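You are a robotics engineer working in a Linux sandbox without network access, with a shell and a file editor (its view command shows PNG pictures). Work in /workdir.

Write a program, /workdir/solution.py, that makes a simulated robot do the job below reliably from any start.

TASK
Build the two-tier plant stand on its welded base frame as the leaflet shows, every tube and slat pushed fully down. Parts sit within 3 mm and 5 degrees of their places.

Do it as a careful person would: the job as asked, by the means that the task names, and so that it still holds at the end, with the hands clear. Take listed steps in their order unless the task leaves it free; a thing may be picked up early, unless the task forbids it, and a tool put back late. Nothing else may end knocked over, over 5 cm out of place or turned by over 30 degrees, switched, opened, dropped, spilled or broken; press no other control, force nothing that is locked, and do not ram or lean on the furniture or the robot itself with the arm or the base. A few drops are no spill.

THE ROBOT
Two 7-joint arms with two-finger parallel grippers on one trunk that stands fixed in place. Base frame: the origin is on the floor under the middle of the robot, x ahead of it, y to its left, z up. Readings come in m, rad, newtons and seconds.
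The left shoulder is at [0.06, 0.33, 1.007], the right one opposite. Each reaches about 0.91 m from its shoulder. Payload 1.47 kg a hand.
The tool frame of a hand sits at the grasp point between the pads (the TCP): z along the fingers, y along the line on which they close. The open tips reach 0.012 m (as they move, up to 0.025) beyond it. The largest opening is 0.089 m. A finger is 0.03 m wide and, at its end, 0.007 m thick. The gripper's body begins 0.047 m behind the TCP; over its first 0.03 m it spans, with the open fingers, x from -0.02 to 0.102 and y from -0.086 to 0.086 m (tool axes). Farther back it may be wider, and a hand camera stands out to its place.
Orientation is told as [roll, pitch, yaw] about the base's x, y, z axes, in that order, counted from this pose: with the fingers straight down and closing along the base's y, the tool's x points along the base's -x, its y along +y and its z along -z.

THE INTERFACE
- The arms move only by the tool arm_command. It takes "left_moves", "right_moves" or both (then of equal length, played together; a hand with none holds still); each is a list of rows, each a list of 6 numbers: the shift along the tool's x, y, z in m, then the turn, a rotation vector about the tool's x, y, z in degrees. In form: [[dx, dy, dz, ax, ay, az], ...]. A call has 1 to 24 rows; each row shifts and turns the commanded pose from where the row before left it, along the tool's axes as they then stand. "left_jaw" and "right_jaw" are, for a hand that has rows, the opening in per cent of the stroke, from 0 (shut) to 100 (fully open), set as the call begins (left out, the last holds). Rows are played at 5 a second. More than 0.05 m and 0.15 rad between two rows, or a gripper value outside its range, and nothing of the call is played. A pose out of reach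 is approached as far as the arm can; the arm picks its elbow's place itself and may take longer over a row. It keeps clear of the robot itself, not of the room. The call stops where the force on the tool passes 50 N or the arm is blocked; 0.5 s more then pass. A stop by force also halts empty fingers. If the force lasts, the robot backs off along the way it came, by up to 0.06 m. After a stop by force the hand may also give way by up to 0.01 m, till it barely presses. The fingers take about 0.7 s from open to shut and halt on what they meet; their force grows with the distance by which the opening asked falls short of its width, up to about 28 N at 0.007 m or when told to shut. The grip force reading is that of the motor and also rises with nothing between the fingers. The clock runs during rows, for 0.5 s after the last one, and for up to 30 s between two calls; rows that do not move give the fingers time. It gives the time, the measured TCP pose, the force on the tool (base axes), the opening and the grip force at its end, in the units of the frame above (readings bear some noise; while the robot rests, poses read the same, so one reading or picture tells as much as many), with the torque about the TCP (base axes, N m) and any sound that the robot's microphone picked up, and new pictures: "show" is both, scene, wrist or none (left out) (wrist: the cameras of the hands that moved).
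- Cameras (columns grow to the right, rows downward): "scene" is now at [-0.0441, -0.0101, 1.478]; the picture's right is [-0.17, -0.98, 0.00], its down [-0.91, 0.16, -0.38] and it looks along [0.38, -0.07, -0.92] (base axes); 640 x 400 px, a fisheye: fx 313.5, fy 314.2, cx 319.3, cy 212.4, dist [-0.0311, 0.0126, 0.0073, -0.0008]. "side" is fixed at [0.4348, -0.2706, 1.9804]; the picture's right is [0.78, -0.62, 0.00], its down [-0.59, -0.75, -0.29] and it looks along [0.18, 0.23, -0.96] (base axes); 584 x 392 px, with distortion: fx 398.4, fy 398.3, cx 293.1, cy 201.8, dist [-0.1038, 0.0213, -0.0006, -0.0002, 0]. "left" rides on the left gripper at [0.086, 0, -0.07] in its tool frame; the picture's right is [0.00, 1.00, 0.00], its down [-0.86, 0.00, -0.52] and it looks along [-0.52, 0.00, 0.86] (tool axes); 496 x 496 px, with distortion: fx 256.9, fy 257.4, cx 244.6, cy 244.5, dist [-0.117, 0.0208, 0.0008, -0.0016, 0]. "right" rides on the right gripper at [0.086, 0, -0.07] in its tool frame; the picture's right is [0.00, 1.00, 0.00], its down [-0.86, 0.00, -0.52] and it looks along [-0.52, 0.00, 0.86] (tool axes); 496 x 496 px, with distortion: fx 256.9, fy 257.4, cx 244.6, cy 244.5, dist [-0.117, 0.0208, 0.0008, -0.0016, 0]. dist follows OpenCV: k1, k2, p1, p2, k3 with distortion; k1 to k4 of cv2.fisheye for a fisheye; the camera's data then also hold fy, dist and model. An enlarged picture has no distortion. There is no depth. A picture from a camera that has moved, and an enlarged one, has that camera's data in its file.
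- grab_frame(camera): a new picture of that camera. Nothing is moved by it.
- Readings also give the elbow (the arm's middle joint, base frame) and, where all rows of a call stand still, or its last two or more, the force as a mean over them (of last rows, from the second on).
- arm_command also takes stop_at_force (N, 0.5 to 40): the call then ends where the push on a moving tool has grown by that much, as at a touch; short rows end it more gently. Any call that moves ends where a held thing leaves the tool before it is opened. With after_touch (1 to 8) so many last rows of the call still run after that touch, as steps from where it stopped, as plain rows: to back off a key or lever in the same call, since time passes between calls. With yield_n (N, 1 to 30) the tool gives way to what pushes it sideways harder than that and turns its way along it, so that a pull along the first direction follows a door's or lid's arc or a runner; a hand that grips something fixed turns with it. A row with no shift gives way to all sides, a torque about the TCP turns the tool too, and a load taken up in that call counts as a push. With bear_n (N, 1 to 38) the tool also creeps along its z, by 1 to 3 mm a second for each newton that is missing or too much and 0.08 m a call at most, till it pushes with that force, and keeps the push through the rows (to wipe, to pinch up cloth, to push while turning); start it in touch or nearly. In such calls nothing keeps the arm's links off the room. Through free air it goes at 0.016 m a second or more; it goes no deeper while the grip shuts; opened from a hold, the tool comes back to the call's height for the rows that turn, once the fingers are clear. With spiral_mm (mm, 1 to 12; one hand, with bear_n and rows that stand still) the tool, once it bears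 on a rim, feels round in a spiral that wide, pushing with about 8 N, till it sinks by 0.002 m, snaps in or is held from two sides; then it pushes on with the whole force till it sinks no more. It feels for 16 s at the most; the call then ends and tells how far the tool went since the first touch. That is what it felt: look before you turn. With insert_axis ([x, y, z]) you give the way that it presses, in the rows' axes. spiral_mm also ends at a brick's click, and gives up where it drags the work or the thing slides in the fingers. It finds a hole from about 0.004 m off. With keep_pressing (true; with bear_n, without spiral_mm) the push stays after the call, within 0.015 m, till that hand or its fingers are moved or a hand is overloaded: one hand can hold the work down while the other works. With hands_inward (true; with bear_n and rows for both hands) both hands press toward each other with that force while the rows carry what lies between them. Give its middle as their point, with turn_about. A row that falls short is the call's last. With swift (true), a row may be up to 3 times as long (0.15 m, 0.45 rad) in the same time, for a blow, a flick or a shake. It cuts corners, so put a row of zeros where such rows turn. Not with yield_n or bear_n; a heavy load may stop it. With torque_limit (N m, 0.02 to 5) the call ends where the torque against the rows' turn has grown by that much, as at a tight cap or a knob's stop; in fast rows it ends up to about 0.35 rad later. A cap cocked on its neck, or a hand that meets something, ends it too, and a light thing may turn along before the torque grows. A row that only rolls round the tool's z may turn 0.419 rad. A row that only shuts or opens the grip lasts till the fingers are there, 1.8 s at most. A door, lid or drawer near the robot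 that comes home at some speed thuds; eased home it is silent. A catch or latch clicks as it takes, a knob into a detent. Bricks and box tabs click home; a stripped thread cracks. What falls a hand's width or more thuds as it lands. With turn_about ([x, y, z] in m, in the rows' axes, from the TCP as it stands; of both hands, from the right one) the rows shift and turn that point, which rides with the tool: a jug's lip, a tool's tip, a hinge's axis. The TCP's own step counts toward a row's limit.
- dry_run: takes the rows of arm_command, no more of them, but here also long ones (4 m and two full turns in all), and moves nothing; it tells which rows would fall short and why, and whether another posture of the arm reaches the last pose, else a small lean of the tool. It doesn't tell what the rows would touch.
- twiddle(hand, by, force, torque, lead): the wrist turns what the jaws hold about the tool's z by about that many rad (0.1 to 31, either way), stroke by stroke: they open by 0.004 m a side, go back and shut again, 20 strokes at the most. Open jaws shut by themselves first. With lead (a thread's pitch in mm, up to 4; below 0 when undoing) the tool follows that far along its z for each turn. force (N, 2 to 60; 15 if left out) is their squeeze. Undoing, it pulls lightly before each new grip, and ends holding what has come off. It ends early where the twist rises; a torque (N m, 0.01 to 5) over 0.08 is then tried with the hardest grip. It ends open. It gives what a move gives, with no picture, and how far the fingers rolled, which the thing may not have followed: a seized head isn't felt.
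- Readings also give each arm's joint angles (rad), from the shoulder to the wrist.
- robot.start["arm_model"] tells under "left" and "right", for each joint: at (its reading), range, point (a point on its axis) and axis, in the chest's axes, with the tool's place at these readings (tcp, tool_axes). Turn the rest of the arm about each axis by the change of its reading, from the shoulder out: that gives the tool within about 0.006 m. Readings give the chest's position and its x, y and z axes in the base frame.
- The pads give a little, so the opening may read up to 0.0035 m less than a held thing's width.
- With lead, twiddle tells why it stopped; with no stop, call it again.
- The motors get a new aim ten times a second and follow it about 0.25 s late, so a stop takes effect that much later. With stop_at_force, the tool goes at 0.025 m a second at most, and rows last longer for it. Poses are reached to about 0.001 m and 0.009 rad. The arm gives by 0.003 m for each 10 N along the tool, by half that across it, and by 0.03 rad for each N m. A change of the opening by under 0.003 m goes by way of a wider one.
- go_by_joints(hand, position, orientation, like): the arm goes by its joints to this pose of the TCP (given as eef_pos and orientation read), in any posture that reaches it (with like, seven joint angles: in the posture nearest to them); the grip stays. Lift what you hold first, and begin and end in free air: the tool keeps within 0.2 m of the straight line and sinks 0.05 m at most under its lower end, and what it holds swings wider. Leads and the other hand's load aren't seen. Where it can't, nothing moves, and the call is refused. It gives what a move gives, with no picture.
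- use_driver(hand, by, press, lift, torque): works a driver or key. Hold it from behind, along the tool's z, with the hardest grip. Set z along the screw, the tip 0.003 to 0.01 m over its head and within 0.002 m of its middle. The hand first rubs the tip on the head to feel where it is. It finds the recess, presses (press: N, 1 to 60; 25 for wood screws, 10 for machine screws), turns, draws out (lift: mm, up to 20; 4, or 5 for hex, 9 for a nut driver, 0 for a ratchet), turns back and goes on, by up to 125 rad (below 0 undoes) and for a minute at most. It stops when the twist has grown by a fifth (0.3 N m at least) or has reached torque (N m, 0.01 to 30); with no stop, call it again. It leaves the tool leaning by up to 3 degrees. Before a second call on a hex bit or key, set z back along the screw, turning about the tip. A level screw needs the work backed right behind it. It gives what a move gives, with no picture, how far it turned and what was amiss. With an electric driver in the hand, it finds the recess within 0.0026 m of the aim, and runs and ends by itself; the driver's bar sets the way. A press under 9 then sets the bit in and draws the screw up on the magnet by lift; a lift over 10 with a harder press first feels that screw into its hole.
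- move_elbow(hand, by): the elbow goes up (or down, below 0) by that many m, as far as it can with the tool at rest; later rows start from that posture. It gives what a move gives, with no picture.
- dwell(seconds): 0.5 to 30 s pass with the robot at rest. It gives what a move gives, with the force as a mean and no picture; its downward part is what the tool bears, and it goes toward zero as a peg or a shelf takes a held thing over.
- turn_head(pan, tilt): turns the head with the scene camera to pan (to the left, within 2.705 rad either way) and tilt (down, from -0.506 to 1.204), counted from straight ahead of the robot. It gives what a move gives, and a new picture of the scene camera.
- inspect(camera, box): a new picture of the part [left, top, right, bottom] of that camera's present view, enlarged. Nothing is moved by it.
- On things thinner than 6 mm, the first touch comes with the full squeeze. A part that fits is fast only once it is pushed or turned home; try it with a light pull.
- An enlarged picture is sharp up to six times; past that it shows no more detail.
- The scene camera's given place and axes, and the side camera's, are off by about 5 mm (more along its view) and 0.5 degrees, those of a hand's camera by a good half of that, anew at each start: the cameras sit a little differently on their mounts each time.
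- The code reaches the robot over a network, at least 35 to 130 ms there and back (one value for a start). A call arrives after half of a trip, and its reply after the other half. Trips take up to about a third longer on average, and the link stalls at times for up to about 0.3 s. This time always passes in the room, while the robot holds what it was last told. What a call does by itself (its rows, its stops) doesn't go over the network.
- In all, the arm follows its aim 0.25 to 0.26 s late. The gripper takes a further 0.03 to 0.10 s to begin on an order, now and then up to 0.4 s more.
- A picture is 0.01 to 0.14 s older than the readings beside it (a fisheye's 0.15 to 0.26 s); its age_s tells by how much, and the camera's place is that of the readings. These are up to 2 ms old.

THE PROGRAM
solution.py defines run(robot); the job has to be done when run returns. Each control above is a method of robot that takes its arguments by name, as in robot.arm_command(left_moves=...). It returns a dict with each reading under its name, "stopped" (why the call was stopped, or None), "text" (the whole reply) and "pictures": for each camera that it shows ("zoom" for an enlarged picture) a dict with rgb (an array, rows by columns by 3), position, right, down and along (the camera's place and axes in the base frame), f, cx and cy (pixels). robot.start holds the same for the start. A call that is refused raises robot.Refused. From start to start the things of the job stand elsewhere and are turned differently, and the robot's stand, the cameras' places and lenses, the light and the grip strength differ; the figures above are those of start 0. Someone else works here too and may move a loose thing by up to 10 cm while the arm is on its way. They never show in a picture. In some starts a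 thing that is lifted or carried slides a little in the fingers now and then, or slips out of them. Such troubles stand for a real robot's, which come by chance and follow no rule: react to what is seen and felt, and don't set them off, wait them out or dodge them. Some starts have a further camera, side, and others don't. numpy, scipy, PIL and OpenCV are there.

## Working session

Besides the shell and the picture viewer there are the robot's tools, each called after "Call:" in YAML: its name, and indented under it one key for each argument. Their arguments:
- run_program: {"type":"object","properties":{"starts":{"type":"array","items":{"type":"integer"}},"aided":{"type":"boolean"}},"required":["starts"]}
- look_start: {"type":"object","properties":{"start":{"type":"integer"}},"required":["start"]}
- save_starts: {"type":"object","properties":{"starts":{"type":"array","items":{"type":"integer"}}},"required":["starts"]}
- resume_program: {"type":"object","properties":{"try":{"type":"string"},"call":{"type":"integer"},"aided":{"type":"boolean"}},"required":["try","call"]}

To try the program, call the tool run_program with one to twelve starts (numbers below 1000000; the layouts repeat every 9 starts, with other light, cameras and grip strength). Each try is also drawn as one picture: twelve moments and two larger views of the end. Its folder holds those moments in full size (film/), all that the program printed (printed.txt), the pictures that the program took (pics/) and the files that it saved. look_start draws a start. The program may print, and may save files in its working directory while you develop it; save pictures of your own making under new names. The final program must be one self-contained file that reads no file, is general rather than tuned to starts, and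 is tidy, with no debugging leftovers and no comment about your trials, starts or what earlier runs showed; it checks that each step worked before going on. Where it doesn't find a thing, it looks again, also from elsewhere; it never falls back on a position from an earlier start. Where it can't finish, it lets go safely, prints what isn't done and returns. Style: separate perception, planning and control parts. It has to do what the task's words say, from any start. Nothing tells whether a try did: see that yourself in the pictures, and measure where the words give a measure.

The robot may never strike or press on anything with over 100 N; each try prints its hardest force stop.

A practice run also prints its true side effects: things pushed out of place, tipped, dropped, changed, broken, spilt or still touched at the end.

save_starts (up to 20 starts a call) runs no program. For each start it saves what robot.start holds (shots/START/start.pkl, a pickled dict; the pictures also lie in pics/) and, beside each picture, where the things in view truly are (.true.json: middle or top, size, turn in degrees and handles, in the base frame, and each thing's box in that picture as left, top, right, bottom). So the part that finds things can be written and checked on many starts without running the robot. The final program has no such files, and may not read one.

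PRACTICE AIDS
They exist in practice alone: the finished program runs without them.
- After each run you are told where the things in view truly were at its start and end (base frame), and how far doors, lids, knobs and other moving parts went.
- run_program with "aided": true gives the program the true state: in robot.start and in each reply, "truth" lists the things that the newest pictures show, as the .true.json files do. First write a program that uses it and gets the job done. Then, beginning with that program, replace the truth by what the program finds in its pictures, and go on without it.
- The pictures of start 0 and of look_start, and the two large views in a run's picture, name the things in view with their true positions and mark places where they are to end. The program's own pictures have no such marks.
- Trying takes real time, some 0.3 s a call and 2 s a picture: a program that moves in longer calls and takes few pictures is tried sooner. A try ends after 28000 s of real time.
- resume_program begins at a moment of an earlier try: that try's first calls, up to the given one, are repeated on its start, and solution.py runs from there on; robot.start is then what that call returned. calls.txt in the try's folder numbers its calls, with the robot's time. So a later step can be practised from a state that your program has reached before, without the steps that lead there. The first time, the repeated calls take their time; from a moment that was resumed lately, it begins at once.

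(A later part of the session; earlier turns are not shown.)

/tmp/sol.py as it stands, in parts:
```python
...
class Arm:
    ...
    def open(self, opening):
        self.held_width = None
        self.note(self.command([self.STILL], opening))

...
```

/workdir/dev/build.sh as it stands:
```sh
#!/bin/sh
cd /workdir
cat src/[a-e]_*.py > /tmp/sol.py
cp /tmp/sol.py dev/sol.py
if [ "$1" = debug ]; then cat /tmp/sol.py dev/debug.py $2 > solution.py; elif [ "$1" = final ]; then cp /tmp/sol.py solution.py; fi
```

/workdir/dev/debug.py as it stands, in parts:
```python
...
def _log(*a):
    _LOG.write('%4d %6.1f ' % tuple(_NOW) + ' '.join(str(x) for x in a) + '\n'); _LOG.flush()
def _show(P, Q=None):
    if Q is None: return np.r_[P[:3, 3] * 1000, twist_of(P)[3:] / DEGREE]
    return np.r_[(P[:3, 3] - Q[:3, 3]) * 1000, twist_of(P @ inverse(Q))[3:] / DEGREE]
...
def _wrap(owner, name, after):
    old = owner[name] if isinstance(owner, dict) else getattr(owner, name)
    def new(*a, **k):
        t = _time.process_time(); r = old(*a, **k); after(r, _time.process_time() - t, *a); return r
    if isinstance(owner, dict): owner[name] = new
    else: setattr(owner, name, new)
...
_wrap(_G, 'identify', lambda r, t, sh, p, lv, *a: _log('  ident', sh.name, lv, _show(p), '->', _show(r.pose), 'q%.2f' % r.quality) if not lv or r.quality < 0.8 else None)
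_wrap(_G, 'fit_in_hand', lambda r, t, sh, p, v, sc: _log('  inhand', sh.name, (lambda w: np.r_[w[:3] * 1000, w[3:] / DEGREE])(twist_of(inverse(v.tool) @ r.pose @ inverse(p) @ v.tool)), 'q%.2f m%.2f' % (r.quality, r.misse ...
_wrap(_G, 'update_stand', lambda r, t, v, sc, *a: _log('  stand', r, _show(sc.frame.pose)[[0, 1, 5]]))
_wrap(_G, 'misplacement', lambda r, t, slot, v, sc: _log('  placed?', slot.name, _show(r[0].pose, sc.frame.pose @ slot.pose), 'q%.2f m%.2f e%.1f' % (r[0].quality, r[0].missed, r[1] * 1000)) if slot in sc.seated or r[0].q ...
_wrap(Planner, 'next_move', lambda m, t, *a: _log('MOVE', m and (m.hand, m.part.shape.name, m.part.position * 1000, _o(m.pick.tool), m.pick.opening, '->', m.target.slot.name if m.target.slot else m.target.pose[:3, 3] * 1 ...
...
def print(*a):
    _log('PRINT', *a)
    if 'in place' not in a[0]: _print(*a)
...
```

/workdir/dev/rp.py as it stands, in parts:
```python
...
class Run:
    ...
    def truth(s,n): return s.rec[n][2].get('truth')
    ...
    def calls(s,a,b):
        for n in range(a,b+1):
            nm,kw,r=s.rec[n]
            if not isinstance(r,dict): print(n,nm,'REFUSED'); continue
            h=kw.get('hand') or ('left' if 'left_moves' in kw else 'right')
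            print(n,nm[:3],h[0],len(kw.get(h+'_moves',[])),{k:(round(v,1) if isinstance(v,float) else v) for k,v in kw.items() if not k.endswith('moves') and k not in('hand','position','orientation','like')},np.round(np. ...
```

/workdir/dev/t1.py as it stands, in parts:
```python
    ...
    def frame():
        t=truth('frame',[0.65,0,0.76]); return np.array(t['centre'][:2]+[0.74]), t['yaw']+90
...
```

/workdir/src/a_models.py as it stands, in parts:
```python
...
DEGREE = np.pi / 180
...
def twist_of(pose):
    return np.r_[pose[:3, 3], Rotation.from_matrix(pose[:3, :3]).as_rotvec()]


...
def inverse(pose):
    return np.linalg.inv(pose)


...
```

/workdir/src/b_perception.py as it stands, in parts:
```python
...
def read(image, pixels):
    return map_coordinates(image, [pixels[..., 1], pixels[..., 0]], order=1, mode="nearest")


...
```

```bash
cd /workdir && cat dev/ed.py dev/rp.py dev/events.py dev/off.py dev/mont.py && python - <<'E'
import re
s=open('dev/debug.py').read()
a=s.index("_wrap(_G, 'fit_in_hand'"); b=s.index("_wrap(_G, 'misplacement'")
s=s[:a]+'''_wrap(_G, 'fit_in_hand', lambda r, t, b, v, sc: _log('  inhand', b.shape.name, (lambda w: np.r_[w[:3] * 1000, w[3:] / DEGREE])(twist_of(inverse(v.tool) @ r.pose @ inverse(b.pose) @ v.tool)), 'q%.2f m%.2f' % (r.quality, r.missed), np.sqrt(np.diag(r.covariance))[[0, 2, 4]] * [1000, 1000, 57]))
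_wrap(_G, 'update_stand', lambda r, t, v, sc, *a: _log('  stand', 'q%.2f m%.2f' % (r.quality, r.missed), _show(sc.frame.pose)[[0, 1, 5]]))
'''+s[b:]
open('dev/debug.py','w').write(s)
E
dev/build.sh debug && python -c "import solution" && echo ok; ls runs
```

```text
A,B,C,D,E=['/workdir/src/%s.py'%n for n in('a_models','b_perception','c_planning','d_control','e_job')]
def sub(fn,a,b):
    s=open(fn).read(); assert s.count(a)==1,(fn,s.count(a),a); open(fn,'w').write(s.replace(a,b))
def span(fn,a,b,new):
    """replaces from a up to (not including) b; b None = end of file"""
    s=open(fn).read(); assert s.count(a)==1,(fn,s.count(a),a); i=s.index(a); j=len(s) if b is None else s.index(b,i+1); open(fn,'w').write(s[:i]+new+s[j:])
"""Offline access to a recorded try: R=Run('007_start5'); R.reply(n), R.img(n), R.replay(until) -> builder"""
import sys, pickle, glob, types, os, time; sys.path.insert(0,'/workdir/dev')
import numpy as np, cv2
from mont import mont
np.set_printoptions(precision=2,suppress=True,linewidth=190)
class Stop(BaseException): pass
class Refused(Exception): pass
class Run:
    def __init__(s,name):
        s.dir=glob.glob('/workdir/runs/'+name)[0]; s.rec=[]
        with open(s.dir+'/rec.pkl','rb') as f:
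            while True:
                try: s.rec.append(pickle.load(f))
                except EOFError: break
        # picture files in order
        s.files={}; per={}
        for fn in sorted(glob.glob(s.dir+'/pics/*.png'),key=lambda f:int(os.path.basename(f).split('_')[0])):
            per.setdefault(os.path.basename(fn)[:-4].split('_',1)[1],[]).append(fn)
        for n,(nm,kw,r) in enumerate(s.rec):
            if isinstance(r,dict):
                for cam in r['pictures']:
                    if per.get(cam): s.files[n,cam]=per[cam].pop(0)
    def pics(s,a=0,b=10**9): return [n for n,c in s.files if a<=n<=b and n]
    def img(s,n,cam=None):
        fn=[f for (m,c),f in s.files.items() if m==n and cam in (None,c)][0]
        return cv2.imread(fn)[...,::-1].copy()
    def reply(s,n):
        r=s.rec[n][2]
        if not isinstance(r,dict): return r
        return dict(r,pictures={c:dict(p,rgb=s.img(n,c)) for c,p in r['pictures'].items()})
    def truth(s,n): return s.rec[n][2].get('truth')
    def module(s,src=None):
        text=open(src or s.dir+'/solution.py').read().split('# ---- development recorder')[0]
        m=types.ModuleType('m'); exec(compile(text,'m','exec'),m.__dict__); return m
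    def replay(s,until,src=None,hook=None):
        """Runs the try's program on the recorded replies; stops before call until+1. Returns module, builder, frames."""
        m=s.module(src); run=s
        class Robot:
            start=run.reply(0); n=0
            def __getattr__(r,name):
                def call(**kw):
                    if Robot.n>=until:
                        f=sys._getframe(); Robot.frames={}
                        while f: Robot.frames.setdefault(f.f_code.co_name,dict(f.f_locals)); f=f.f_back
                        raise Stop
                    Robot.n+=1; nm,kw0,rep=run.rec[Robot.n]
                    assert nm==name,(Robot.n,nm,name)
                    if isinstance(rep,str): raise Refused(rep)
                    return run.reply(Robot.n)
                return call
        Robot.Refused=Refused
        if hook: hook(m,Robot)
        b=m.Builder(Robot()); m.print=lambda *a:None
        try: b.build()
        except Stop: pass
        return m,b,getattr(Robot,'frames',None)
    def calls(s,a,b):
        for n in range(a,b+1):
            nm,kw,r=s.rec[n]
            if not isinstance(r,dict): print(n,nm,'REFUSED'); continue
            h=kw.get('hand') or ('left' if 'left_moves' in kw else 'right')
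            print(n,nm[:3],h[0],len(kw.get(h+'_moves',[])),{k:(round(v,1) if isinstance(v,float) else v) for k,v in kw.items() if not k.endswith('moves') and k not in('hand','position','orientation','like')},np.round(np.array(r[h+'_eef_pos'])*1000,1),np.round(np.degrees(r[h+'_orientation']),1),'w%.1f'%(r[h+'_grip_width']*1000),r[h+'_force'],(r['stopped'] or '')[:60], 't%.0f'%r['time'])
import sys; sys.path.insert(0,'/workdir/dev')
from rp import *
from scipy.spatial.transform import Rotation
def tool(r,h):
    T=np.eye(4); T[:3,3]=r[h+'_eef_pos']; T[:3,:3]=Rotation.from_euler('xyz',r[h+'_orientation']).as_matrix()@np.diag([-1.,1,-1]); return T
def events(name,verbose=False):
    R=Run(name); prev=None; held={}
    print('==',name)
    for n,(nm,kw,r) in enumerate(R.rec):
        if not isinstance(r,dict) or not r.get('truth'): continue
        T=[t for t in r['truth'] if 'centre' in t and 'door' not in t['name']]
        mine=[]
        for h in('left','right'):
            w=r[h+'_grip_width']; ok=0.012<w<0.033 and r[h+'_finger_force']>10
            P=tool(r,h)
            if ok:
                t=min(T,key=lambda t:np.linalg.norm(np.array(t['centre'])-P[:3,3]-[0,0,-.02])); mine.append(t)
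                loc=P[:3,:3].T@(np.array(t['centre'])-P[:3,3])*1000
                if h not in held: held[h]=(n,loc,t.get('tilt'),t['name'],P[2,3])
                d=loc-held[h][1]
                if np.abs(d).max()>2.5 or abs(t.get('tilt',0)-held[h][2])>=2:
                    print(' %4d'%n,'held',h,t['name'],'since',held[h][0],'moved',np.round(d,1),'tilt',held[h][2],'->',t.get('tilt'),'rows',len(kw.get(h+'_moves',[])),nm[:3],'F',np.round(np.linalg.norm(r[h+'_force'])),'z%.0f'%(P[2,3]*1000),(r['stopped'] or '')[30:60])
                    held[h]=(n,loc,t.get('tilt'),t['name'],P[2,3])
            elif h in held:
                if w<0.012: print(' %4d'%n,'LOST',h,held[h][3],'since',held[h][0],nm,len(kw.get(h+'_moves',[])),(r['stopped'] or '')[:70])
                del held[h]; prev=None
        names=[t['name'] for t in T]
        if prev is not None and [t['name'] for t in prev]==names and not r['pictures']:
            for a,b in zip(prev,T):
                d=np.array(b['centre'])-a['centre']
                if b not in mine and (np.abs(d).max()>.0035 or abs((a['yaw']-b['yaw']+90)%180-90)>3) and not(mine and 'frame' in mine[0]['name']):
                    dist=min(np.linalg.norm(tool(r,h)[:3,3]-a['centre']) for h in('left','right'))
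                    print(' %4d'%n,'MOVED',b['name'],a['centre'],a['yaw'],a.get('tilt'),'->',b['centre'],b['yaw'],b.get('tilt'),'hand %.0f mm'%(dist*1000))
        prev=T
for name in sys.argv[1:]: 
    for d in sorted(glob.glob('/workdir/runs/'+name)): events(os.path.basename(d))
import sys, pickle, time; sys.path.insert(0,'/workdir/dev')
import sol; from sol import *
from mont import mont, P
np.set_printoptions(precision=2,suppress=True,linewidth=170)
def toolpose(r,h):
    T=shift(*r[h+'_eef_pos']); T[:3,:3]=Rotation.from_euler('xyz',r[h+'_orientation']).as_matrix()@np.diag([-1.,1,-1]); return T
def mkview(r,mounts=None,grey=None):
    h=[k for k in r['pictures'] if k in('left','right')][0]
    return View(h,r['pictures'][h],toolpose(r,h),r[h+'_grip_width'],np.zeros(6) if mounts is None else mounts[h],colour_cast(r['pictures'][h]['rgb']) if grey is None else grey)
def draw(view,bodies,others=(),scale=2,crop=None):
    b=view.red-view.warmth; im=np.clip(np.dstack([view.red,(view.red+b)/2,b]),0,255).astype(np.uint8)
    im=cv2.resize(im,None,fx=scale,fy=scale,interpolation=cv2.INTER_CUBIC)
    for B in bodies:
        oth=[o for o in list(others)+list(bodies) if o is not B]
        E=edge_points(B.shape); pts=visible_edges(B,E,view,oth)[0]
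        if not len(pts): continue
        off=np.arange(-2.5,2.6,.5); c,s,k=edge_profiles(B,E,[view],oth,B.pose,off); f,v=nearest_edges(c,off)
        for uv,ok in zip(view.project(pts),v&(np.abs(f)<1)):
            cv2.circle(im,tuple(int(t) for t in np.rint(((uv+.5)*scale-.5)*16)),16,(0,255,0) if ok else (255,0,0),-1,cv2.LINE_AA,4)
    return im
def truthbodies(T):
    out=[]
    for t in T:
        c=np.array(t.get('centre',[0,0,0]))
        if t['name']=='wooden slat': out.append(Body(SLAT,shift(c[0],c[1],0.7475)@turn(Z,t['yaw'])))
        if t['name']=='upright tube': out.append(Body(TUBE,shift(*c)@turn(Z,t['yaw']+90)@turn(Y,-90)))
        if t['name']=='top rail': out.append(Body(RAIL,shift(c[0],c[1],0.782)@turn(Z,t['yaw']+90)))
    return out
def shape_named(n): return {s.name:s for s in (SLAT,TUBE,RAIL)}[n]
def scene_from(d):
    sc=Scene(); sc.height,sc.front=d['height'],d['front']; sc.frame=Body(FRAME,d['frame'].copy()); sc.holder=None if d['holder'] is None else Body(HOLDER,d['holder'].copy())
    sc.seated=[s for n in d['seated'] for s in SLOTS if s.name==n]; sc.loose=[Body(shape_named(n),p.copy()) for n,p in d['loose']]; return sc
def grey_of(R,h): return colour_cast(R.img(min(n for n,c in R.files if c==h and n>0),h))
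def look_view(R,L): return mkview(R.reply(L['n']),{L['hand']:L['mount']},grey_of(R,L['hand']))
def tw(P,Q,tool):
    w=twist_of(inverse(tool)@P@inverse(Q)@tool); return np.r_[w[:3]*1000,w[3:]/DEGREE].round(1)
import numpy as np, cv2
def mont(ims, fn='/tmp/m.png', cols=3, size=496):
    ims=[cv2.resize(i,(size,size*i.shape[0]//i.shape[1]),interpolation=cv2.INTER_AREA) if i.shape[1]!=size else i for i in ims]
    h=max(i.shape[0] for i in ims); ims=[np.pad(i,((0,h-i.shape[0]),(0,0),(0,0))) for i in ims]
    while len(ims)%cols: ims.append(ims[0]*0)
    cv2.imwrite(fn,np.vstack([np.hstack(ims[i:i+cols]) for i in range(0,len(ims),cols)])[...,::-1])
def P(r): return list(r['pictures'].values())[0]
ok
002_start2
003_start2
004_start2
005_start2
006_start0
006_start1
006_start3
006_start4
006_start5
006_start6
006_start7
006_start8
007_start0
007_start2
007_start5
```

Call:
run_program:
  starts: [1,3,4,5,6,7,8]
  aided: true

```text
start 1: the program ran to its end; ended at 673 s after 391 calls; force stops 0; side effects: none; picture: runs/008_start1/film.png
truly, at the start (base frame, m): upright tube middle [0.571, -0.18, 0.808], turned -91.0 degrees; upright tube middle [0.57, -0.244, 0.808], turned -91.0 degrees; upright tube middle [0.623, -0.181, 0.808], turned -91.0 degrees; upright tube middle [0.622, -0.245, 0.808], turned -91.0 degrees; top rail middle [0.739, -0.184, 0.776], turned -91.0 degrees; top rail middle [0.738, -0.248, 0.776], turned -91.0 degrees; wooden slat middle [0.756, 0.192, 0.747], turned -1.0 degrees; wooden slat middle [0.764, 0.243, 0.747], turned 2.0 degrees; wooden slat middle [0.745, 0.32, 0.747], turned 6.0 degrees; wooden slat middle [0.764, 0.386, 0.747], turned 1.0 degrees; wooden slat middle [0.761, 0.467, 0.747], turned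 5.0 degrees; wooden slat middle [0.739, -0.325, 0.747], turned -4.0 degrees; wooden slat middle [0.716, -0.436, 0.747], turned 16.0 degrees; workshop door middle [-0.001, -0.727, 1.023], turned to 0.0 degrees (shut 0.0, open 95.0); welded base frame middle [0.755, 0.0, 0.764], turned -90.0 degrees
truly, at the end (base frame, m): upright tube middle [0.827, 0.107, 0.824], turned -100.0 degrees; upright tube middle [0.67, 0.136, 0.824], turned -100.0 degrees; upright tube middle [0.792, -0.089, 0.824], turned 170.0 degrees; upright tube middle [0.634, -0.061, 0.824], turned 170.0 degrees; top rail middle [0.748, 0.121, 0.888], turned -100.0 degrees; top rail middle [0.713, -0.075, 0.888], turned -100.0 degrees; wooden slat middle [0.776, 0.015, 0.771], turned -100.0 degrees; wooden slat middle [0.731, 0.023, 0.771], turned -100.0 degrees; wooden slat middle [0.798, 0.011, 0.911], turned -100.0 degrees; wooden slat middle [0.723, 0.022, 0.919], turned -101.0 degrees; wooden slat middle [0.658, 0.24, 0.747], turned -142.0 degrees; wooden slat middle [0.686, 0.032, 0.771], turned 80.0 degrees; wooden slat middle [0.754, 0.019, 0.911], turned 80.0 degrees; wooden parts holder middle [0.692, -0.215, 0.751], turned -91.0 degrees
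truly, parts that move: workshop door turns from 0 (shut) to 95 (open) degrees: 0 at the start, 0 to 0 on the way, 0 at the end
setback: upright 2 doesn't look seated
the plant stand is built

start 3: the program ran to its end; ended at 878 s after 404 calls; force stops 0; side effects: none; picture: runs/008_start3/film.png
truly, at the start (base frame, m): upright tube middle [0.585, -0.163, 0.808], turned -100.0 degrees; upright tube middle [0.574, -0.226, 0.808], turned -100.0 degrees; upright tube middle [0.636, -0.172, 0.808], turned -100.0 degrees; upright tube middle [0.625, -0.235, 0.808], turned -100.0 degrees; top rail middle [0.75, -0.192, 0.776], turned -100.0 degrees; top rail middle [0.739, -0.255, 0.776], turned -100.0 degrees; wooden slat middle [0.684, 0.165, 0.747], turned 6.0 degrees; wooden slat middle [0.685, 0.254, 0.747], turned 1.0 degrees; wooden slat middle [0.733, 0.318, 0.747], turned 4.0 degrees; wooden slat middle [0.748, 0.376, 0.747], turned 0.0 degrees; wooden slat middle [0.705, 0.452, 0.747], turned 6.0 degrees; wooden slat middle [0.846, -0.345, 0.747], turned -2.0 degrees; wooden slat middle [0.709, -0.441, 0.747], turned 16.0 degrees; wooden parts holder middle [0.7, -0.216, 0.751], turned -100.0 degrees; welded base frame middle [0.755, 0.0, 0.764], turned -90.0 degrees
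truly, at the end (base frame, m): upright tube middle [0.738, 0.103, 0.824], turned -90.0 degrees; upright tube middle [0.737, -0.096, 0.824], turned 180.0 degrees; upright tube middle [0.578, 0.105, 0.824], turned -90.0 degrees; upright tube middle [0.621, -0.271, 0.764], turned 85.0 degrees; top rail middle [0.75, -0.192, 0.776], turned -100.0 degrees; top rail middle [0.739, -0.255, 0.776], turned -100.0 degrees; wooden slat middle [0.704, 0.005, 0.771], turned -90.0 degrees; wooden slat middle [0.657, 0.005, 0.771], turned -90.0 degrees; wooden slat middle [0.732, 0.347, 0.754], turned 0.0 degrees; wooden slat middle [0.748, 0.377, 0.747], turned 0.0 degrees; wooden slat middle [0.705, 0.452, 0.747], turned 6.0 degrees; wooden slat middle [0.846, -0.345, 0.747], turned -2.0 degrees; wooden slat middle [0.612, 0.004, 0.771], turned 90.0 degrees; wooden parts holder middle [0.7, -0.216, 0.751], turned -100.0 degrees
setback: the part slipped out of the left hand
setback: upright 2 doesn't look seated
setback: the part slipped out of the right hand
setback: no part is to be had for upright 4
setback: no part is to be had for upright 4
setback: no part is to be had for upright 4
setback: no part is to be had for upright 4
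setback: no part is to be had for upright 4
setback: no part is to be had for upright 4
setback: no part is to be had for upright 4
setback: no part is to be had for upright 4
setback: no part is to be had for upright 4
not done: upright 4, top rail 1, top rail 2, top slat 1, top slat 2, top slat 3, top slat 4

start 4: the program ran to its end; ended at 980 s after 547 calls; force stops 0; side effects: none; picture: runs/008_start4/film.png
truly, at the start (base frame, m): upright tube middle [0.605, -0.173, 0.808], turned -92.0 degrees; upright tube middle [0.603, -0.237, 0.808], turned -92.0 degrees; upright tube middle [0.657, -0.175, 0.808], turned -92.0 degrees; upright tube middle [0.655, -0.239, 0.808], turned -92.0 degrees; top rail middle [0.773, -0.179, 0.776], turned -92.0 degrees; top rail middle [0.771, -0.243, 0.776], turned -92.0 degrees; wooden slat middle [0.697, 0.151, 0.747], turned 3.0 degrees; wooden slat middle [0.771, 0.232, 0.747], turned -8.0 degrees; wooden slat middle [0.691, 0.308, 0.747], turned -4.0 degrees; wooden slat middle [0.747, 0.381, 0.747], turned 5.0 degrees; wooden slat middle [0.755, 0.468, 0.747], turned -15.0 degrees; wooden slat middle [0.684, -0.343, 0.747], turned 2.0 degrees; wooden slat middle [0.644, -0.432, 0.747], turned -3.0 degrees; wooden parts holder middle [0.726, -0.209, 0.751], turned -92.0 degrees; welded base frame middle [0.755, 0.0, 0.764], turned -90.0 degrees
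truly, at the end (base frame, m): upright tube middle [0.62, -0.021, 0.824], turned -106.0 degrees; upright tube middle [0.774, -0.065, 0.824], turned 164.0 degrees; upright tube middle [0.828, 0.128, 0.824], turned -106.0 degrees; upright tube middle [0.674, 0.171, 0.824], turned -106.0 degrees; top rail middle [0.751, 0.15, 0.888], turned -106.0 degrees; top rail middle [0.696, -0.043, 0.888], turned -106.0 degrees; wooden slat middle [0.768, 0.041, 0.771], turned -106.0 degrees; wooden slat middle [0.679, 0.067, 0.771], turned -106.0 degrees; wooden slat middle [0.724, 0.054, 0.771], turned -106.0 degrees; wooden slat middle [0.718, 0.063, 0.918], turned -106.0 degrees; wooden slat middle [0.581, 0.296, 0.747], turned 170.0 degrees; wooden slat middle [0.79, 0.035, 0.911], turned 74.0 degrees; wooden slat middle [0.746, 0.047, 0.911], turned 74.0 degrees; wooden parts holder middle [0.726, -0.209, 0.751], turned -92.0 degrees
setback: the fingers met something beside the slat
setback: the upright was put down, to be taken anew
setback: upright 2 doesn't look seated
setback: upright 3 doesn't look seated
setback: no part is to be had for upright 4
setback: the part slipped out of the right hand
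setback: the part slipped out of the left hand
the plant stand is built

start 5: the program ran to its end; ended at 611 s after 359 calls; force stops 0; side effects: none; picture: runs/008_start5/film.png
truly, at the start (base frame, m): upright tube middle [0.623, -0.21, 0.808], turned -88.0 degrees; upright tube middle [0.625, -0.274, 0.808], turned -88.0 degrees; upright tube middle [0.674, -0.208, 0.808], turned -88.0 degrees; upright tube middle [0.677, -0.272, 0.808], turned -88.0 degrees; top rail middle [0.79, -0.203, 0.776], turned -88.0 degrees; top rail middle [0.793, -0.267, 0.776], turned -88.0 degrees; wooden slat middle [0.658, 0.171, 0.747], turned 6.0 degrees; wooden slat middle [0.718, 0.25, 0.747], turned -7.0 degrees; wooden slat middle [0.694, 0.316, 0.747], turned 0.0 degrees; wooden slat middle [0.753, 0.382, 0.747], turned 1.0 degrees; wooden slat middle [0.742, 0.486, 0.747], turned -24.0 degrees; wooden slat middle [0.775, -0.344, 0.747], turned 4.0 degrees; wooden slat middle [0.66, -0.429, 0.747], turned -15.0 degrees; workshop door middle [-0.001, -0.727, 1.023], turned to 0.0 degrees (shut 0.0, open 95.0); welded base frame middle [0.755, 0.0, 0.764], turned -90.0 degrees
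truly, at the end (base frame, m): upright tube middle [0.773, 0.1, 0.824], turned -90.0 degrees; upright tube middle [0.613, 0.1, 0.824], turned 0.0 degrees; upright tube middle [0.773, -0.1, 0.824], turned -90.0 degrees; upright tube middle [0.613, -0.1, 0.824], turned 0.0 degrees; top rail middle [0.693, 0.1, 0.888], turned -90.0 degrees; top rail middle [0.693, -0.1, 0.888], turned -90.0 degrees; wooden slat middle [0.739, 0.0, 0.771], turned -90.0 degrees; wooden slat middle [0.693, 0.001, 0.771], turned -90.0 degrees; wooden slat middle [0.647, 0.001, 0.771], turned -90.0 degrees; wooden slat middle [0.716, 0.0, 0.911], turned -90.0 degrees; wooden slat middle [0.631, 0.001, 0.919], turned -90.0 degrees; wooden slat middle [0.761, 0.001, 0.911], turned 90.0 degrees; wooden slat middle [0.67, 0.001, 0.911], turned 90.0 degrees; wooden parts holder middle [0.746, -0.237, 0.751], turned -88.0 degrees
truly, parts that move: workshop door turns from 0 (shut) to 95 (open) degrees: 0 at the start, 0 to 0 on the way, 0 at the end
the plant stand is built

start 6: the program ran to its end; ended at 846 s after 459 calls; force stops 0; side effects: none; picture: runs/008_start6/film.png
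truly, at the start (base frame, m): upright tube middle [0.55, -0.207, 0.808], turned -87.0 degrees; upright tube middle [0.554, -0.271, 0.808], turned -87.0 degrees; upright tube middle [0.602, -0.204, 0.808], turned -87.0 degrees; upright tube middle [0.606, -0.268, 0.808], turned -87.0 degrees; top rail middle [0.718, -0.197, 0.776], turned -87.0 degrees; top rail middle [0.722, -0.261, 0.776], turned -87.0 degrees; wooden slat middle [0.654, 0.186, 0.747], turned 10.0 degrees; wooden slat middle [0.73, 0.256, 0.747], turned 2.0 degrees; wooden slat middle [0.737, 0.312, 0.747], turned 1.0 degrees; wooden slat middle [0.777, 0.373, 0.747], turned 6.0 degrees; wooden slat middle [0.826, 0.482, 0.747], turned 19.0 degrees; wooden slat middle [0.764, -0.345, 0.747], turned 3.0 degrees; wooden slat middle [0.758, -0.434, 0.747], turned -8.0 degrees; workshop door middle [-0.001, -0.727, 1.023], turned to 0.0 degrees (shut 0.0, open 95.0); welded base frame middle [0.755, 0.0, 0.764], turned -90.0 degrees
truly, at the end (base frame, m): upright tube middle [0.776, 0.094, 0.824], turned -3.0 degrees; upright tube middle [0.616, 0.101, 0.824], turned -3.0 degrees; upright tube middle [0.766, -0.106, 0.824], turned -3.0 degrees; upright tube middle [0.606, -0.098, 0.824], turned -3.0 degrees; top rail middle [0.696, 0.097, 0.888], turned -92.0 degrees; top rail middle [0.686, -0.102, 0.888], turned -93.0 degrees; wooden slat middle [0.736, -0.004, 0.771], turned -93.0 degrees; wooden slat middle [0.691, -0.002, 0.771], turned -93.0 degrees; wooden slat middle [0.645, 0.0, 0.771], turned -93.0 degrees; wooden slat middle [0.637, 0.0, 0.918], turned -93.0 degrees; wooden slat middle [0.669, -0.001, 0.911], turned -93.0 degrees; wooden slat middle [0.759, -0.006, 0.911], turned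 87.0 degrees; wooden slat middle [0.714, -0.004, 0.911], turned 87.0 degrees; wooden parts holder middle [0.674, -0.231, 0.751], turned -87.0 degrees
truly, parts that move: workshop door turns from 0 (shut) to 95 (open) degrees: 0 at the start, 0 to 0 on the way, 0 at the end
setback: upright 1 doesn't look seated
setback: upright 2 doesn't look seated
setback: the part slipped out of the right hand
setback: the part slipped out of the left hand
the plant stand is built

start 7: the program ran to its end; ended at 703 s after 398 calls; force stops 0; side effects: none; picture: runs/008_start7/film.png
truly, at the start (base frame, m): upright tube middle [0.549, -0.182, 0.808], turned -94.0 degrees; upright tube middle [0.545, -0.246, 0.808], turned -94.0 degrees; upright tube middle [0.601, -0.186, 0.808], turned -94.0 degrees; upright tube middle [0.597, -0.25, 0.808], turned -94.0 degrees; top rail middle [0.717, -0.193, 0.776], turned -94.0 degrees; top rail middle [0.712, -0.257, 0.776], turned -94.0 degrees; wooden slat middle [0.736, 0.152, 0.747], turned 0.0 degrees; wooden slat middle [0.739, 0.236, 0.747], turned -8.0 degrees; wooden slat middle [0.772, 0.327, 0.747], turned -2.0 degrees; wooden slat middle [0.731, 0.384, 0.747], turned -3.0 degrees; wooden slat middle [0.767, 0.48, 0.747], turned 19.0 degrees; wooden slat middle [0.782, -0.333, 0.747], turned 5.0 degrees; wooden slat middle [0.743, -0.431, 0.747], turned -11.0 degrees; workshop door middle [-0.001, -0.727, 1.023], turned to 0.0 degrees (shut 0.0, open 95.0); welded base frame middle [0.755, 0.0, 0.764], turned -90.0 degrees
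truly, at the end (base frame, m): upright tube middle [0.802, 0.096, 0.824], turned -90.0 degrees; upright tube middle [0.642, 0.096, 0.824], turned -90.0 degrees; upright tube middle [0.802, -0.104, 0.824], turned -180.0 degrees; upright tube middle [0.642, -0.104, 0.824], turned -90.0 degrees; top rail middle [0.722, 0.096, 0.888], turned -90.0 degrees; top rail middle [0.722, -0.104, 0.888], turned -90.0 degrees; wooden slat middle [0.768, -0.003, 0.771], turned -90.0 degrees; wooden slat middle [0.722, -0.003, 0.771], turned -90.0 degrees; wooden slat middle [0.676, -0.004, 0.771], turned -90.0 degrees; wooden slat middle [0.745, -0.004, 0.911], turned -90.0 degrees; wooden slat middle [0.656, -0.004, 0.918], turned -92.0 degrees; wooden slat middle [0.791, -0.004, 0.911], turned 90.0 degrees; wooden slat middle [0.699, -0.003, 0.911], turned 90.0 degrees; wooden parts holder middle [0.669, -0.222, 0.751], turned -94.0 degrees
truly, parts that move: workshop door turns from 0 (shut) to 95 (open) degrees: 0 at the start, 0 to 0 on the way, 0 at the end
setback: upright 2 doesn't look seated
setback: upright 3 doesn't look seated
the plant stand is built

start 8: the program ran to its end; ended at 741 s after 405 calls; force stops 0; side effects: none; picture: runs/008_start8/film.png
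truly, at the start (base frame, m): upright tube middle [0.574, -0.156, 0.808], turned -94.0 degrees; upright tube middle [0.569, -0.22, 0.808], turned -94.0 degrees; upright tube middle [0.625, -0.16, 0.808], turned -94.0 degrees; upright tube middle [0.621, -0.224, 0.808], turned -94.0 degrees; top rail middle [0.741, -0.168, 0.776], turned -94.0 degrees; top rail middle [0.737, -0.232, 0.776], turned -94.0 degrees; wooden slat middle [0.653, 0.174, 0.747], turned -7.0 degrees; wooden slat middle [0.777, 0.255, 0.747], turned 4.0 degrees; wooden slat middle [0.752, 0.315, 0.747], turned -2.0 degrees; wooden slat middle [0.779, 0.382, 0.747], turned 4.0 degrees; wooden slat middle [0.765, 0.476, 0.747], turned -2.0 degrees; wooden slat middle [0.834, -0.336, 0.747], turned 3.0 degrees; wooden slat middle [0.774, -0.446, 0.747], turned 31.0 degrees; wooden parts holder middle [0.693, -0.197, 0.751], turned -94.0 degrees; welded base frame middle [0.755, 0.0, 0.764], turned -90.0 degrees
truly, at the end (base frame, m): upright tube middle [0.837, 0.13, 0.824], turned -105.0 degrees; upright tube middle [0.683, 0.171, 0.824], turned -105.0 degrees; upright tube middle [0.786, -0.063, 0.824], turned 165.0 degrees; upright tube middle [0.631, -0.022, 0.824], turned -105.0 degrees; top rail middle [0.76, 0.151, 0.888], turned -105.0 degrees; top rail middle [0.708, -0.042, 0.888], turned -105.0 degrees; wooden slat middle [0.779, 0.043, 0.771], turned -105.0 degrees; wooden slat middle [0.734, 0.055, 0.771], turned -105.0 degrees; wooden slat middle [0.69, 0.066, 0.771], turned -105.0 degrees; wooden slat middle [0.8, 0.037, 0.911], turned -105.0 degrees; wooden slat middle [0.712, 0.06, 0.911], turned -105.0 degrees; wooden slat middle [0.756, 0.049, 0.911], turned 75.0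 degrees; wooden slat middle [0.662, 0.133, 0.844], turned 25.0 degrees; wooden parts holder middle [0.693, -0.197, 0.751], turned -94.0 degrees
setback: the left hand shut to 0 mm instead of 30 mm
the plant stand is built
```

View /workdir/runs/008_start5/film.png

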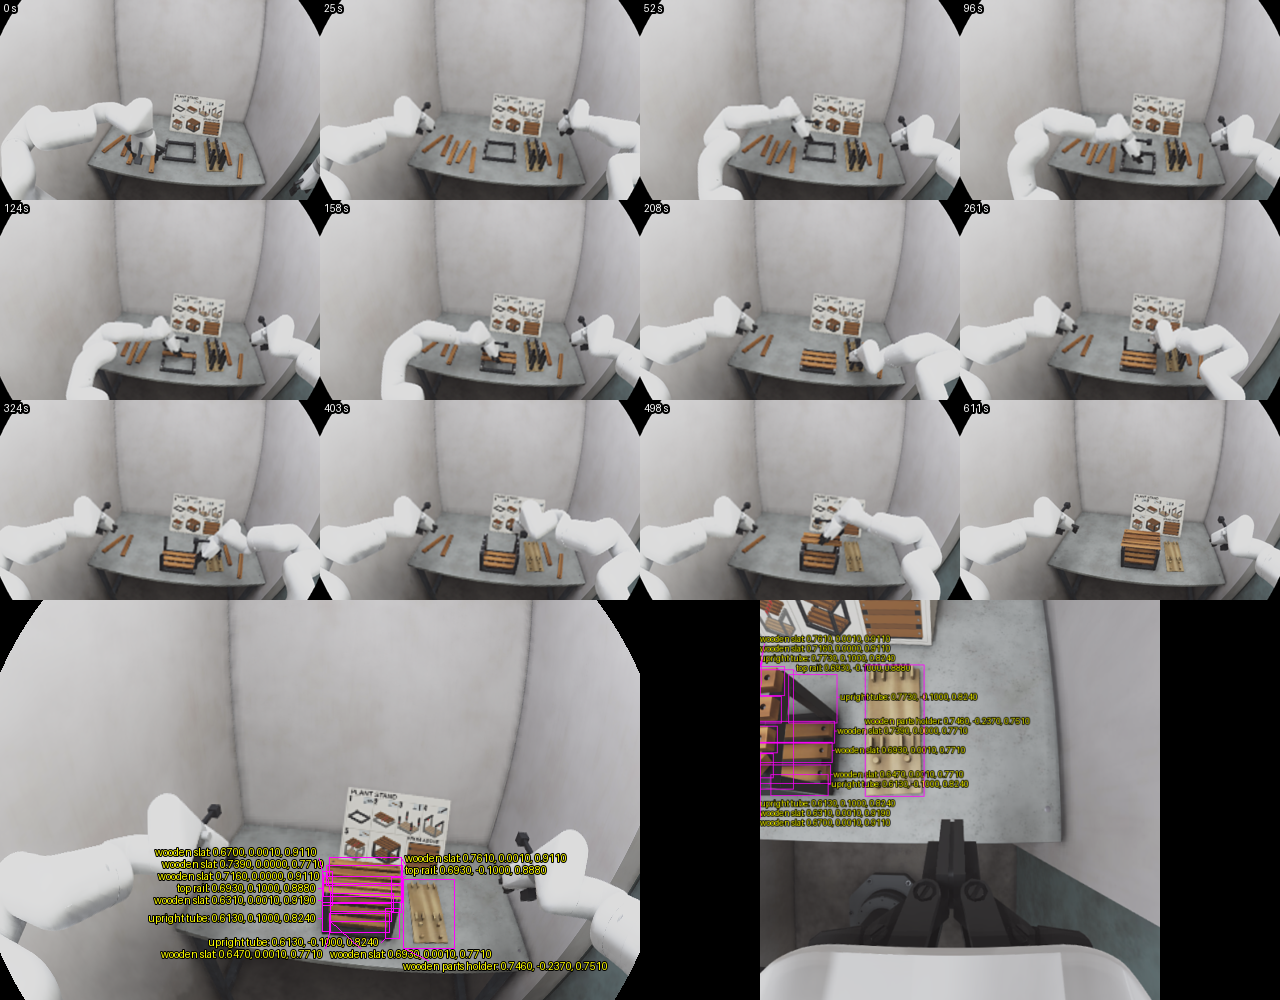

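```bash
cd /workdir && python - <<'E'
import sys; sys.path.insert(0,'dev')
from rp import *
for nm in ('008_start5','008_start1'):
    R=Run(nm); n=len(R.rec)-1
    R.calls(n-12,n)
    for k in range(n-12,n+1):
        T=R.truth(k)
        if T: print(k,[(t['centre'],t['yaw']) for t in T if 'slat' in t['name'] and t['centre'][2]>0.8])
E
```

```text
347 arm r 2 {'show': 'wrist'} [ 749.3 -101.5 1020.3] [   0.4   29.7 -159.7] w0.0 [-1.1, 0.7, 0.1]  t574
348 go_ r 0 {} [ 569.   -39.8 1010.6] [   0.    45.1 -179.9] w0.0 [-0.4, -0.1, 0.4]  t577
349 arm r 2 {'show': 'wrist'} [ 569.8  -40.5 1010.5] [   0.    45.  -179.9] w0.0 [0.7, 0.5, 0.1]  t578
350 go_ r 0 {} [ 539.5 -370.1 1060.5] [   0.    35.1 -179.9] w0.0 [-0.2, -0.5, 0.1]  t588
351 go_ l 0 {} [493.1   0.8 983.9] [   0.1   59.9 -179.9] w0.0 [-0.1, 0.8, -0.4]  t591
352 arm l 6 {} [492.6   2.4 804.3] [  0.   60.3 179.8] w0.0 [0.2, 1.1, 0.2]  t593
353 arm l 1 {'left_jaw': 67.4} [492.7   2.6 804.6] [  0.   60.3 179.8] w60.0 [0.7, 0.2, -0.5]  t594
354 arm l 11 {'stop_at_force': 6} [525.4   0.7 763.6] [  0.1  59.8 180. ] w60.0 [-1.5, -0.2, 0.2]  t597
355 arm l 23 {'stop_at_force': 38} [629.3  -1.9 764.9] [  0.   59.6 179.4] w74.5 [-10.3, -0.9, 3.7]  t602
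356 arm l 5 {} [594.4  -1.  764.9] [  0.1  60.  179.7] w64.1 [-3.8, 0.2, 3.7]  t605
357 arm l 8 {} [595.5   0.6 986.1] [  0.1  59.9 179.7] w59.6 [0.3, -0.2, -0.2]  t607
358 go_ l 0 {} [ 539.6  370.2 1060. ] [  0.   35.4 179.9] w59.6 [0.1, -0.4, -0.7]  t610
359 arm r 1 {} [ 540.9 -369.6 1060.4] [   0.1   35.1 -179.9] w0.0 [0.5, 0.1, -0.1]  t610
347 [([0.681, 0.001, 0.911], -90.0), ([0.589, 0.001, 0.911], -90.0), ([0.727, 0.001, 0.911], 90.0), ([0.635, 0.002, 0.911], 90.0)]
348 [([0.681, 0.001, 0.911], -90.0), ([0.589, 0.001, 0.911], -90.0), ([0.727, 0.001, 0.911], 90.0), ([0.635, 0.002, 0.911], 90.0)]
349 [([0.681, 0.001, 0.911], -90.0), ([0.589, 0.001, 0.911], -90.0), ([0.727, 0.001, 0.911], 90.0), ([0.635, 0.002, 0.911], 90.0)]
350 [([0.681, 0.001, 0.911], -90.0), ([0.589, 0.001, 0.911], -90.0), ([0.727, 0.001, 0.911], 90.0), ([0.635, 0.002, 0.911], 90.0)]
351 [([0.681, 0.001, 0.911], -90.0), ([0.589, 0.001, 0.911], -90.0), ([0.727, 0.001, 0.911], 90.0), ([0.635, 0.002, 0.911], 90.0)]
352 [([0.681, 0.001, 0.911], -90.0), ([0.589, 0.001, 0.911], -90.0), ([0.727, 0.001, 0.911], 90.0), ([0.635, 0.002, 0.911], 90.0)]
353 [([0.681, 0.001, 0.911], -90.0), ([0.589, 0.001, 0.911], -90.0), ([0.727, 0.001, 0.911], 90.0), ([0.635, 0.002, 0.911], 90.0)]
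354 [([0.681, 0.001, 0.911], -90.0), ([0.589, 0.001, 0.911], -90.0), ([0.727, 0.001, 0.911], 90.0), ([0.635, 0.002, 0.911], 90.0)]
355 [([0.716, 0.0, 0.911], -90.0), ([0.624, 0.0, 0.911], -90.0), ([0.761, 0.001, 0.911], 90.0), ([0.67, 0.001, 0.911], 90.0)]
356 [([0.716, 0.0, 0.911], -90.0), ([0.624, 0.0, 0.911], -90.0), ([0.761, 0.001, 0.911], 90.0), ([0.67, 0.001, 0.911], 90.0)]
357 [([0.716, 0.0, 0.911], -90.0), ([0.631, 0.001, 0.919], -90.0), ([0.761, 0.001, 0.911], 90.0), ([0.67, 0.001, 0.911], 90.0)]
358 [([0.716, 0.0, 0.911], -90.0), ([0.631, 0.001, 0.919], -90.0), ([0.761, 0.001, 0.911], 90.0), ([0.67, 0.001, 0.911], 90.0)]
359 [([0.716, 0.0, 0.911], -90.0), ([0.631, 0.001, 0.919], -90.0), ([0.761, 0.001, 0.911], 90.0), ([0.67, 0.001, 0.911], 90.0)]
379 go_ r 0 {} [ 509.7 -110.3 1010.2] [ -0.1  45.1 179.8] w0.2 [-0.1, -1.2, -0.8]  t642
380 arm r 2 {'show': 'wrist'} [ 510.1 -110.1 1010.3] [ -0.1  45.  179.8] w0.2 [-0.3, 0.1, 0.1]  t643
381 go_ r 0 {} [ 539.6 -370.2 1060. ] [ -0.1  35.2 179.9] w0.2 [-0.6, -0.2, 0.2]  t651
382 go_ l 0 {} [486.2   3.5 984.6] [ -0.1  60.3 179.9] w0.2 [0.3, 0.4, 0.3]  t654
383 arm l 7 {} [484.4   5.2 805.7] [   0.    59.9 -180. ] w0.2 [0.0, -1.6, 0.0]  t656
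384 arm l 1 {'left_jaw': 67.4} [484.5   5.4 805.8] [  0.   59.9 180. ] w59.8 [0.6, -0.3, 0.8]  t658
385 arm l 11 {'stop_at_force': 6} [516.5   4.7 763.4] [   0.    59.9 -180. ] w60.6 [0.1, 0.4, 1.0]  t660
386 arm l 24 {'stop_at_force': 38} [625.    0.1 763.3] [  0.2  59.9 179.9] w67.3 [-10.0, -1.2, 2.7]  t666
387 arm l 1 {'stop_at_force': 38} [629.8   0.8 763.2] [  0.2  59.9 179.8] w68.3 [-10.3, -1.7, 1.3]  t667
388 arm l 4 {} [614.1   2.4 764. ] [  0.   60.  179.8] w65.2 [-10.2, -0.6, 1.4] stopped in row 4 (left hand): the held thing left the tool;  t668
389 arm l 9 {} [620.1   6.  786.8] [   0.4   60.5 -179.6] w60.4 [0.4, 0.2, -0.5] stopped in row 3 (left hand): the held thing left the tool;  t670
390 go_ l 0 {} [ 539.9  370.1 1060.2] [  0.   35.  179.9] w59.4 [1.0, 0.3, -0.6]  t672
391 arm r 1 {} [ 541.1 -369.2 1061.3] [  0.   35.2 179.9] w0.2 [0.4, 0.1, -0.2]  t673
379 [([0.719, 0.004, 0.911], -90.0), ([0.627, 0.004, 0.912], -90.0), ([0.581, 0.004, 0.912], -90.0), ([0.673, 0.004, 0.911], 90.0)]
380 [([0.719, 0.004, 0.911], -90.0), ([0.627, 0.004, 0.912], -90.0), ([0.581, 0.004, 0.912], -90.0), ([0.673, 0.004, 0.911], 90.0)]
381 [([0.719, 0.004, 0.911], -90.0), ([0.627, 0.004, 0.912], -90.0), ([0.581, 0.004, 0.912], -90.0), ([0.673, 0.004, 0.911], 90.0)]
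382 [([0.719, 0.004, 0.911], -90.0), ([0.627, 0.004, 0.912], -90.0), ([0.581, 0.004, 0.912], -90.0), ([0.673, 0.004, 0.911], 90.0)]
383 [([0.719, 0.004, 0.911], -90.0), ([0.627, 0.004, 0.912], -90.0), ([0.581, 0.004, 0.912], -90.0), ([0.673, 0.004, 0.911], 90.0)]
384 [([0.719, 0.004, 0.911], -90.0), ([0.627, 0.004, 0.912], -90.0), ([0.581, 0.004, 0.912], -90.0), ([0.673, 0.004, 0.911], 90.0)]
385 [([0.719, 0.004, 0.911], -90.0), ([0.627, 0.004, 0.912], -90.0), ([0.581, 0.004, 0.912], -90.0), ([0.673, 0.004, 0.911], 90.0)]
386 [([0.779, 0.006, 0.911], -88.0), ([0.687, 0.003, 0.911], -88.0), ([0.641, 0.001, 0.911], -88.0), ([0.733, 0.004, 0.911], 92.0)]
387 [([0.779, 0.006, 0.911], -88.0), ([0.687, 0.003, 0.911], -88.0), ([0.641, 0.001, 0.911], -88.0), ([0.733, 0.004, 0.911], 92.0)]
388 [([0.779, 0.006, 0.911], -88.0), ([0.688, 0.003, 0.911], -88.0), ([0.642, 0.001, 0.911], -88.0), ([0.733, 0.004, 0.911], 92.0)]
389 [([0.779, 0.006, 0.911], -88.0), ([0.688, 0.003, 0.911], -88.0), ([0.642, 0.001, 0.911], -88.0), ([0.733, 0.004, 0.911], 92.0)]
390 [([0.798, 0.011, 0.911], -100.0), ([0.723, 0.022, 0.919], -101.0), ([0.754, 0.019, 0.911], 80.0)]
391 [([0.798, 0.011, 0.911], -100.0), ([0.723, 0.022, 0.919], -101.0), ([0.754, 0.019, 0.911], 80.0)]
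```

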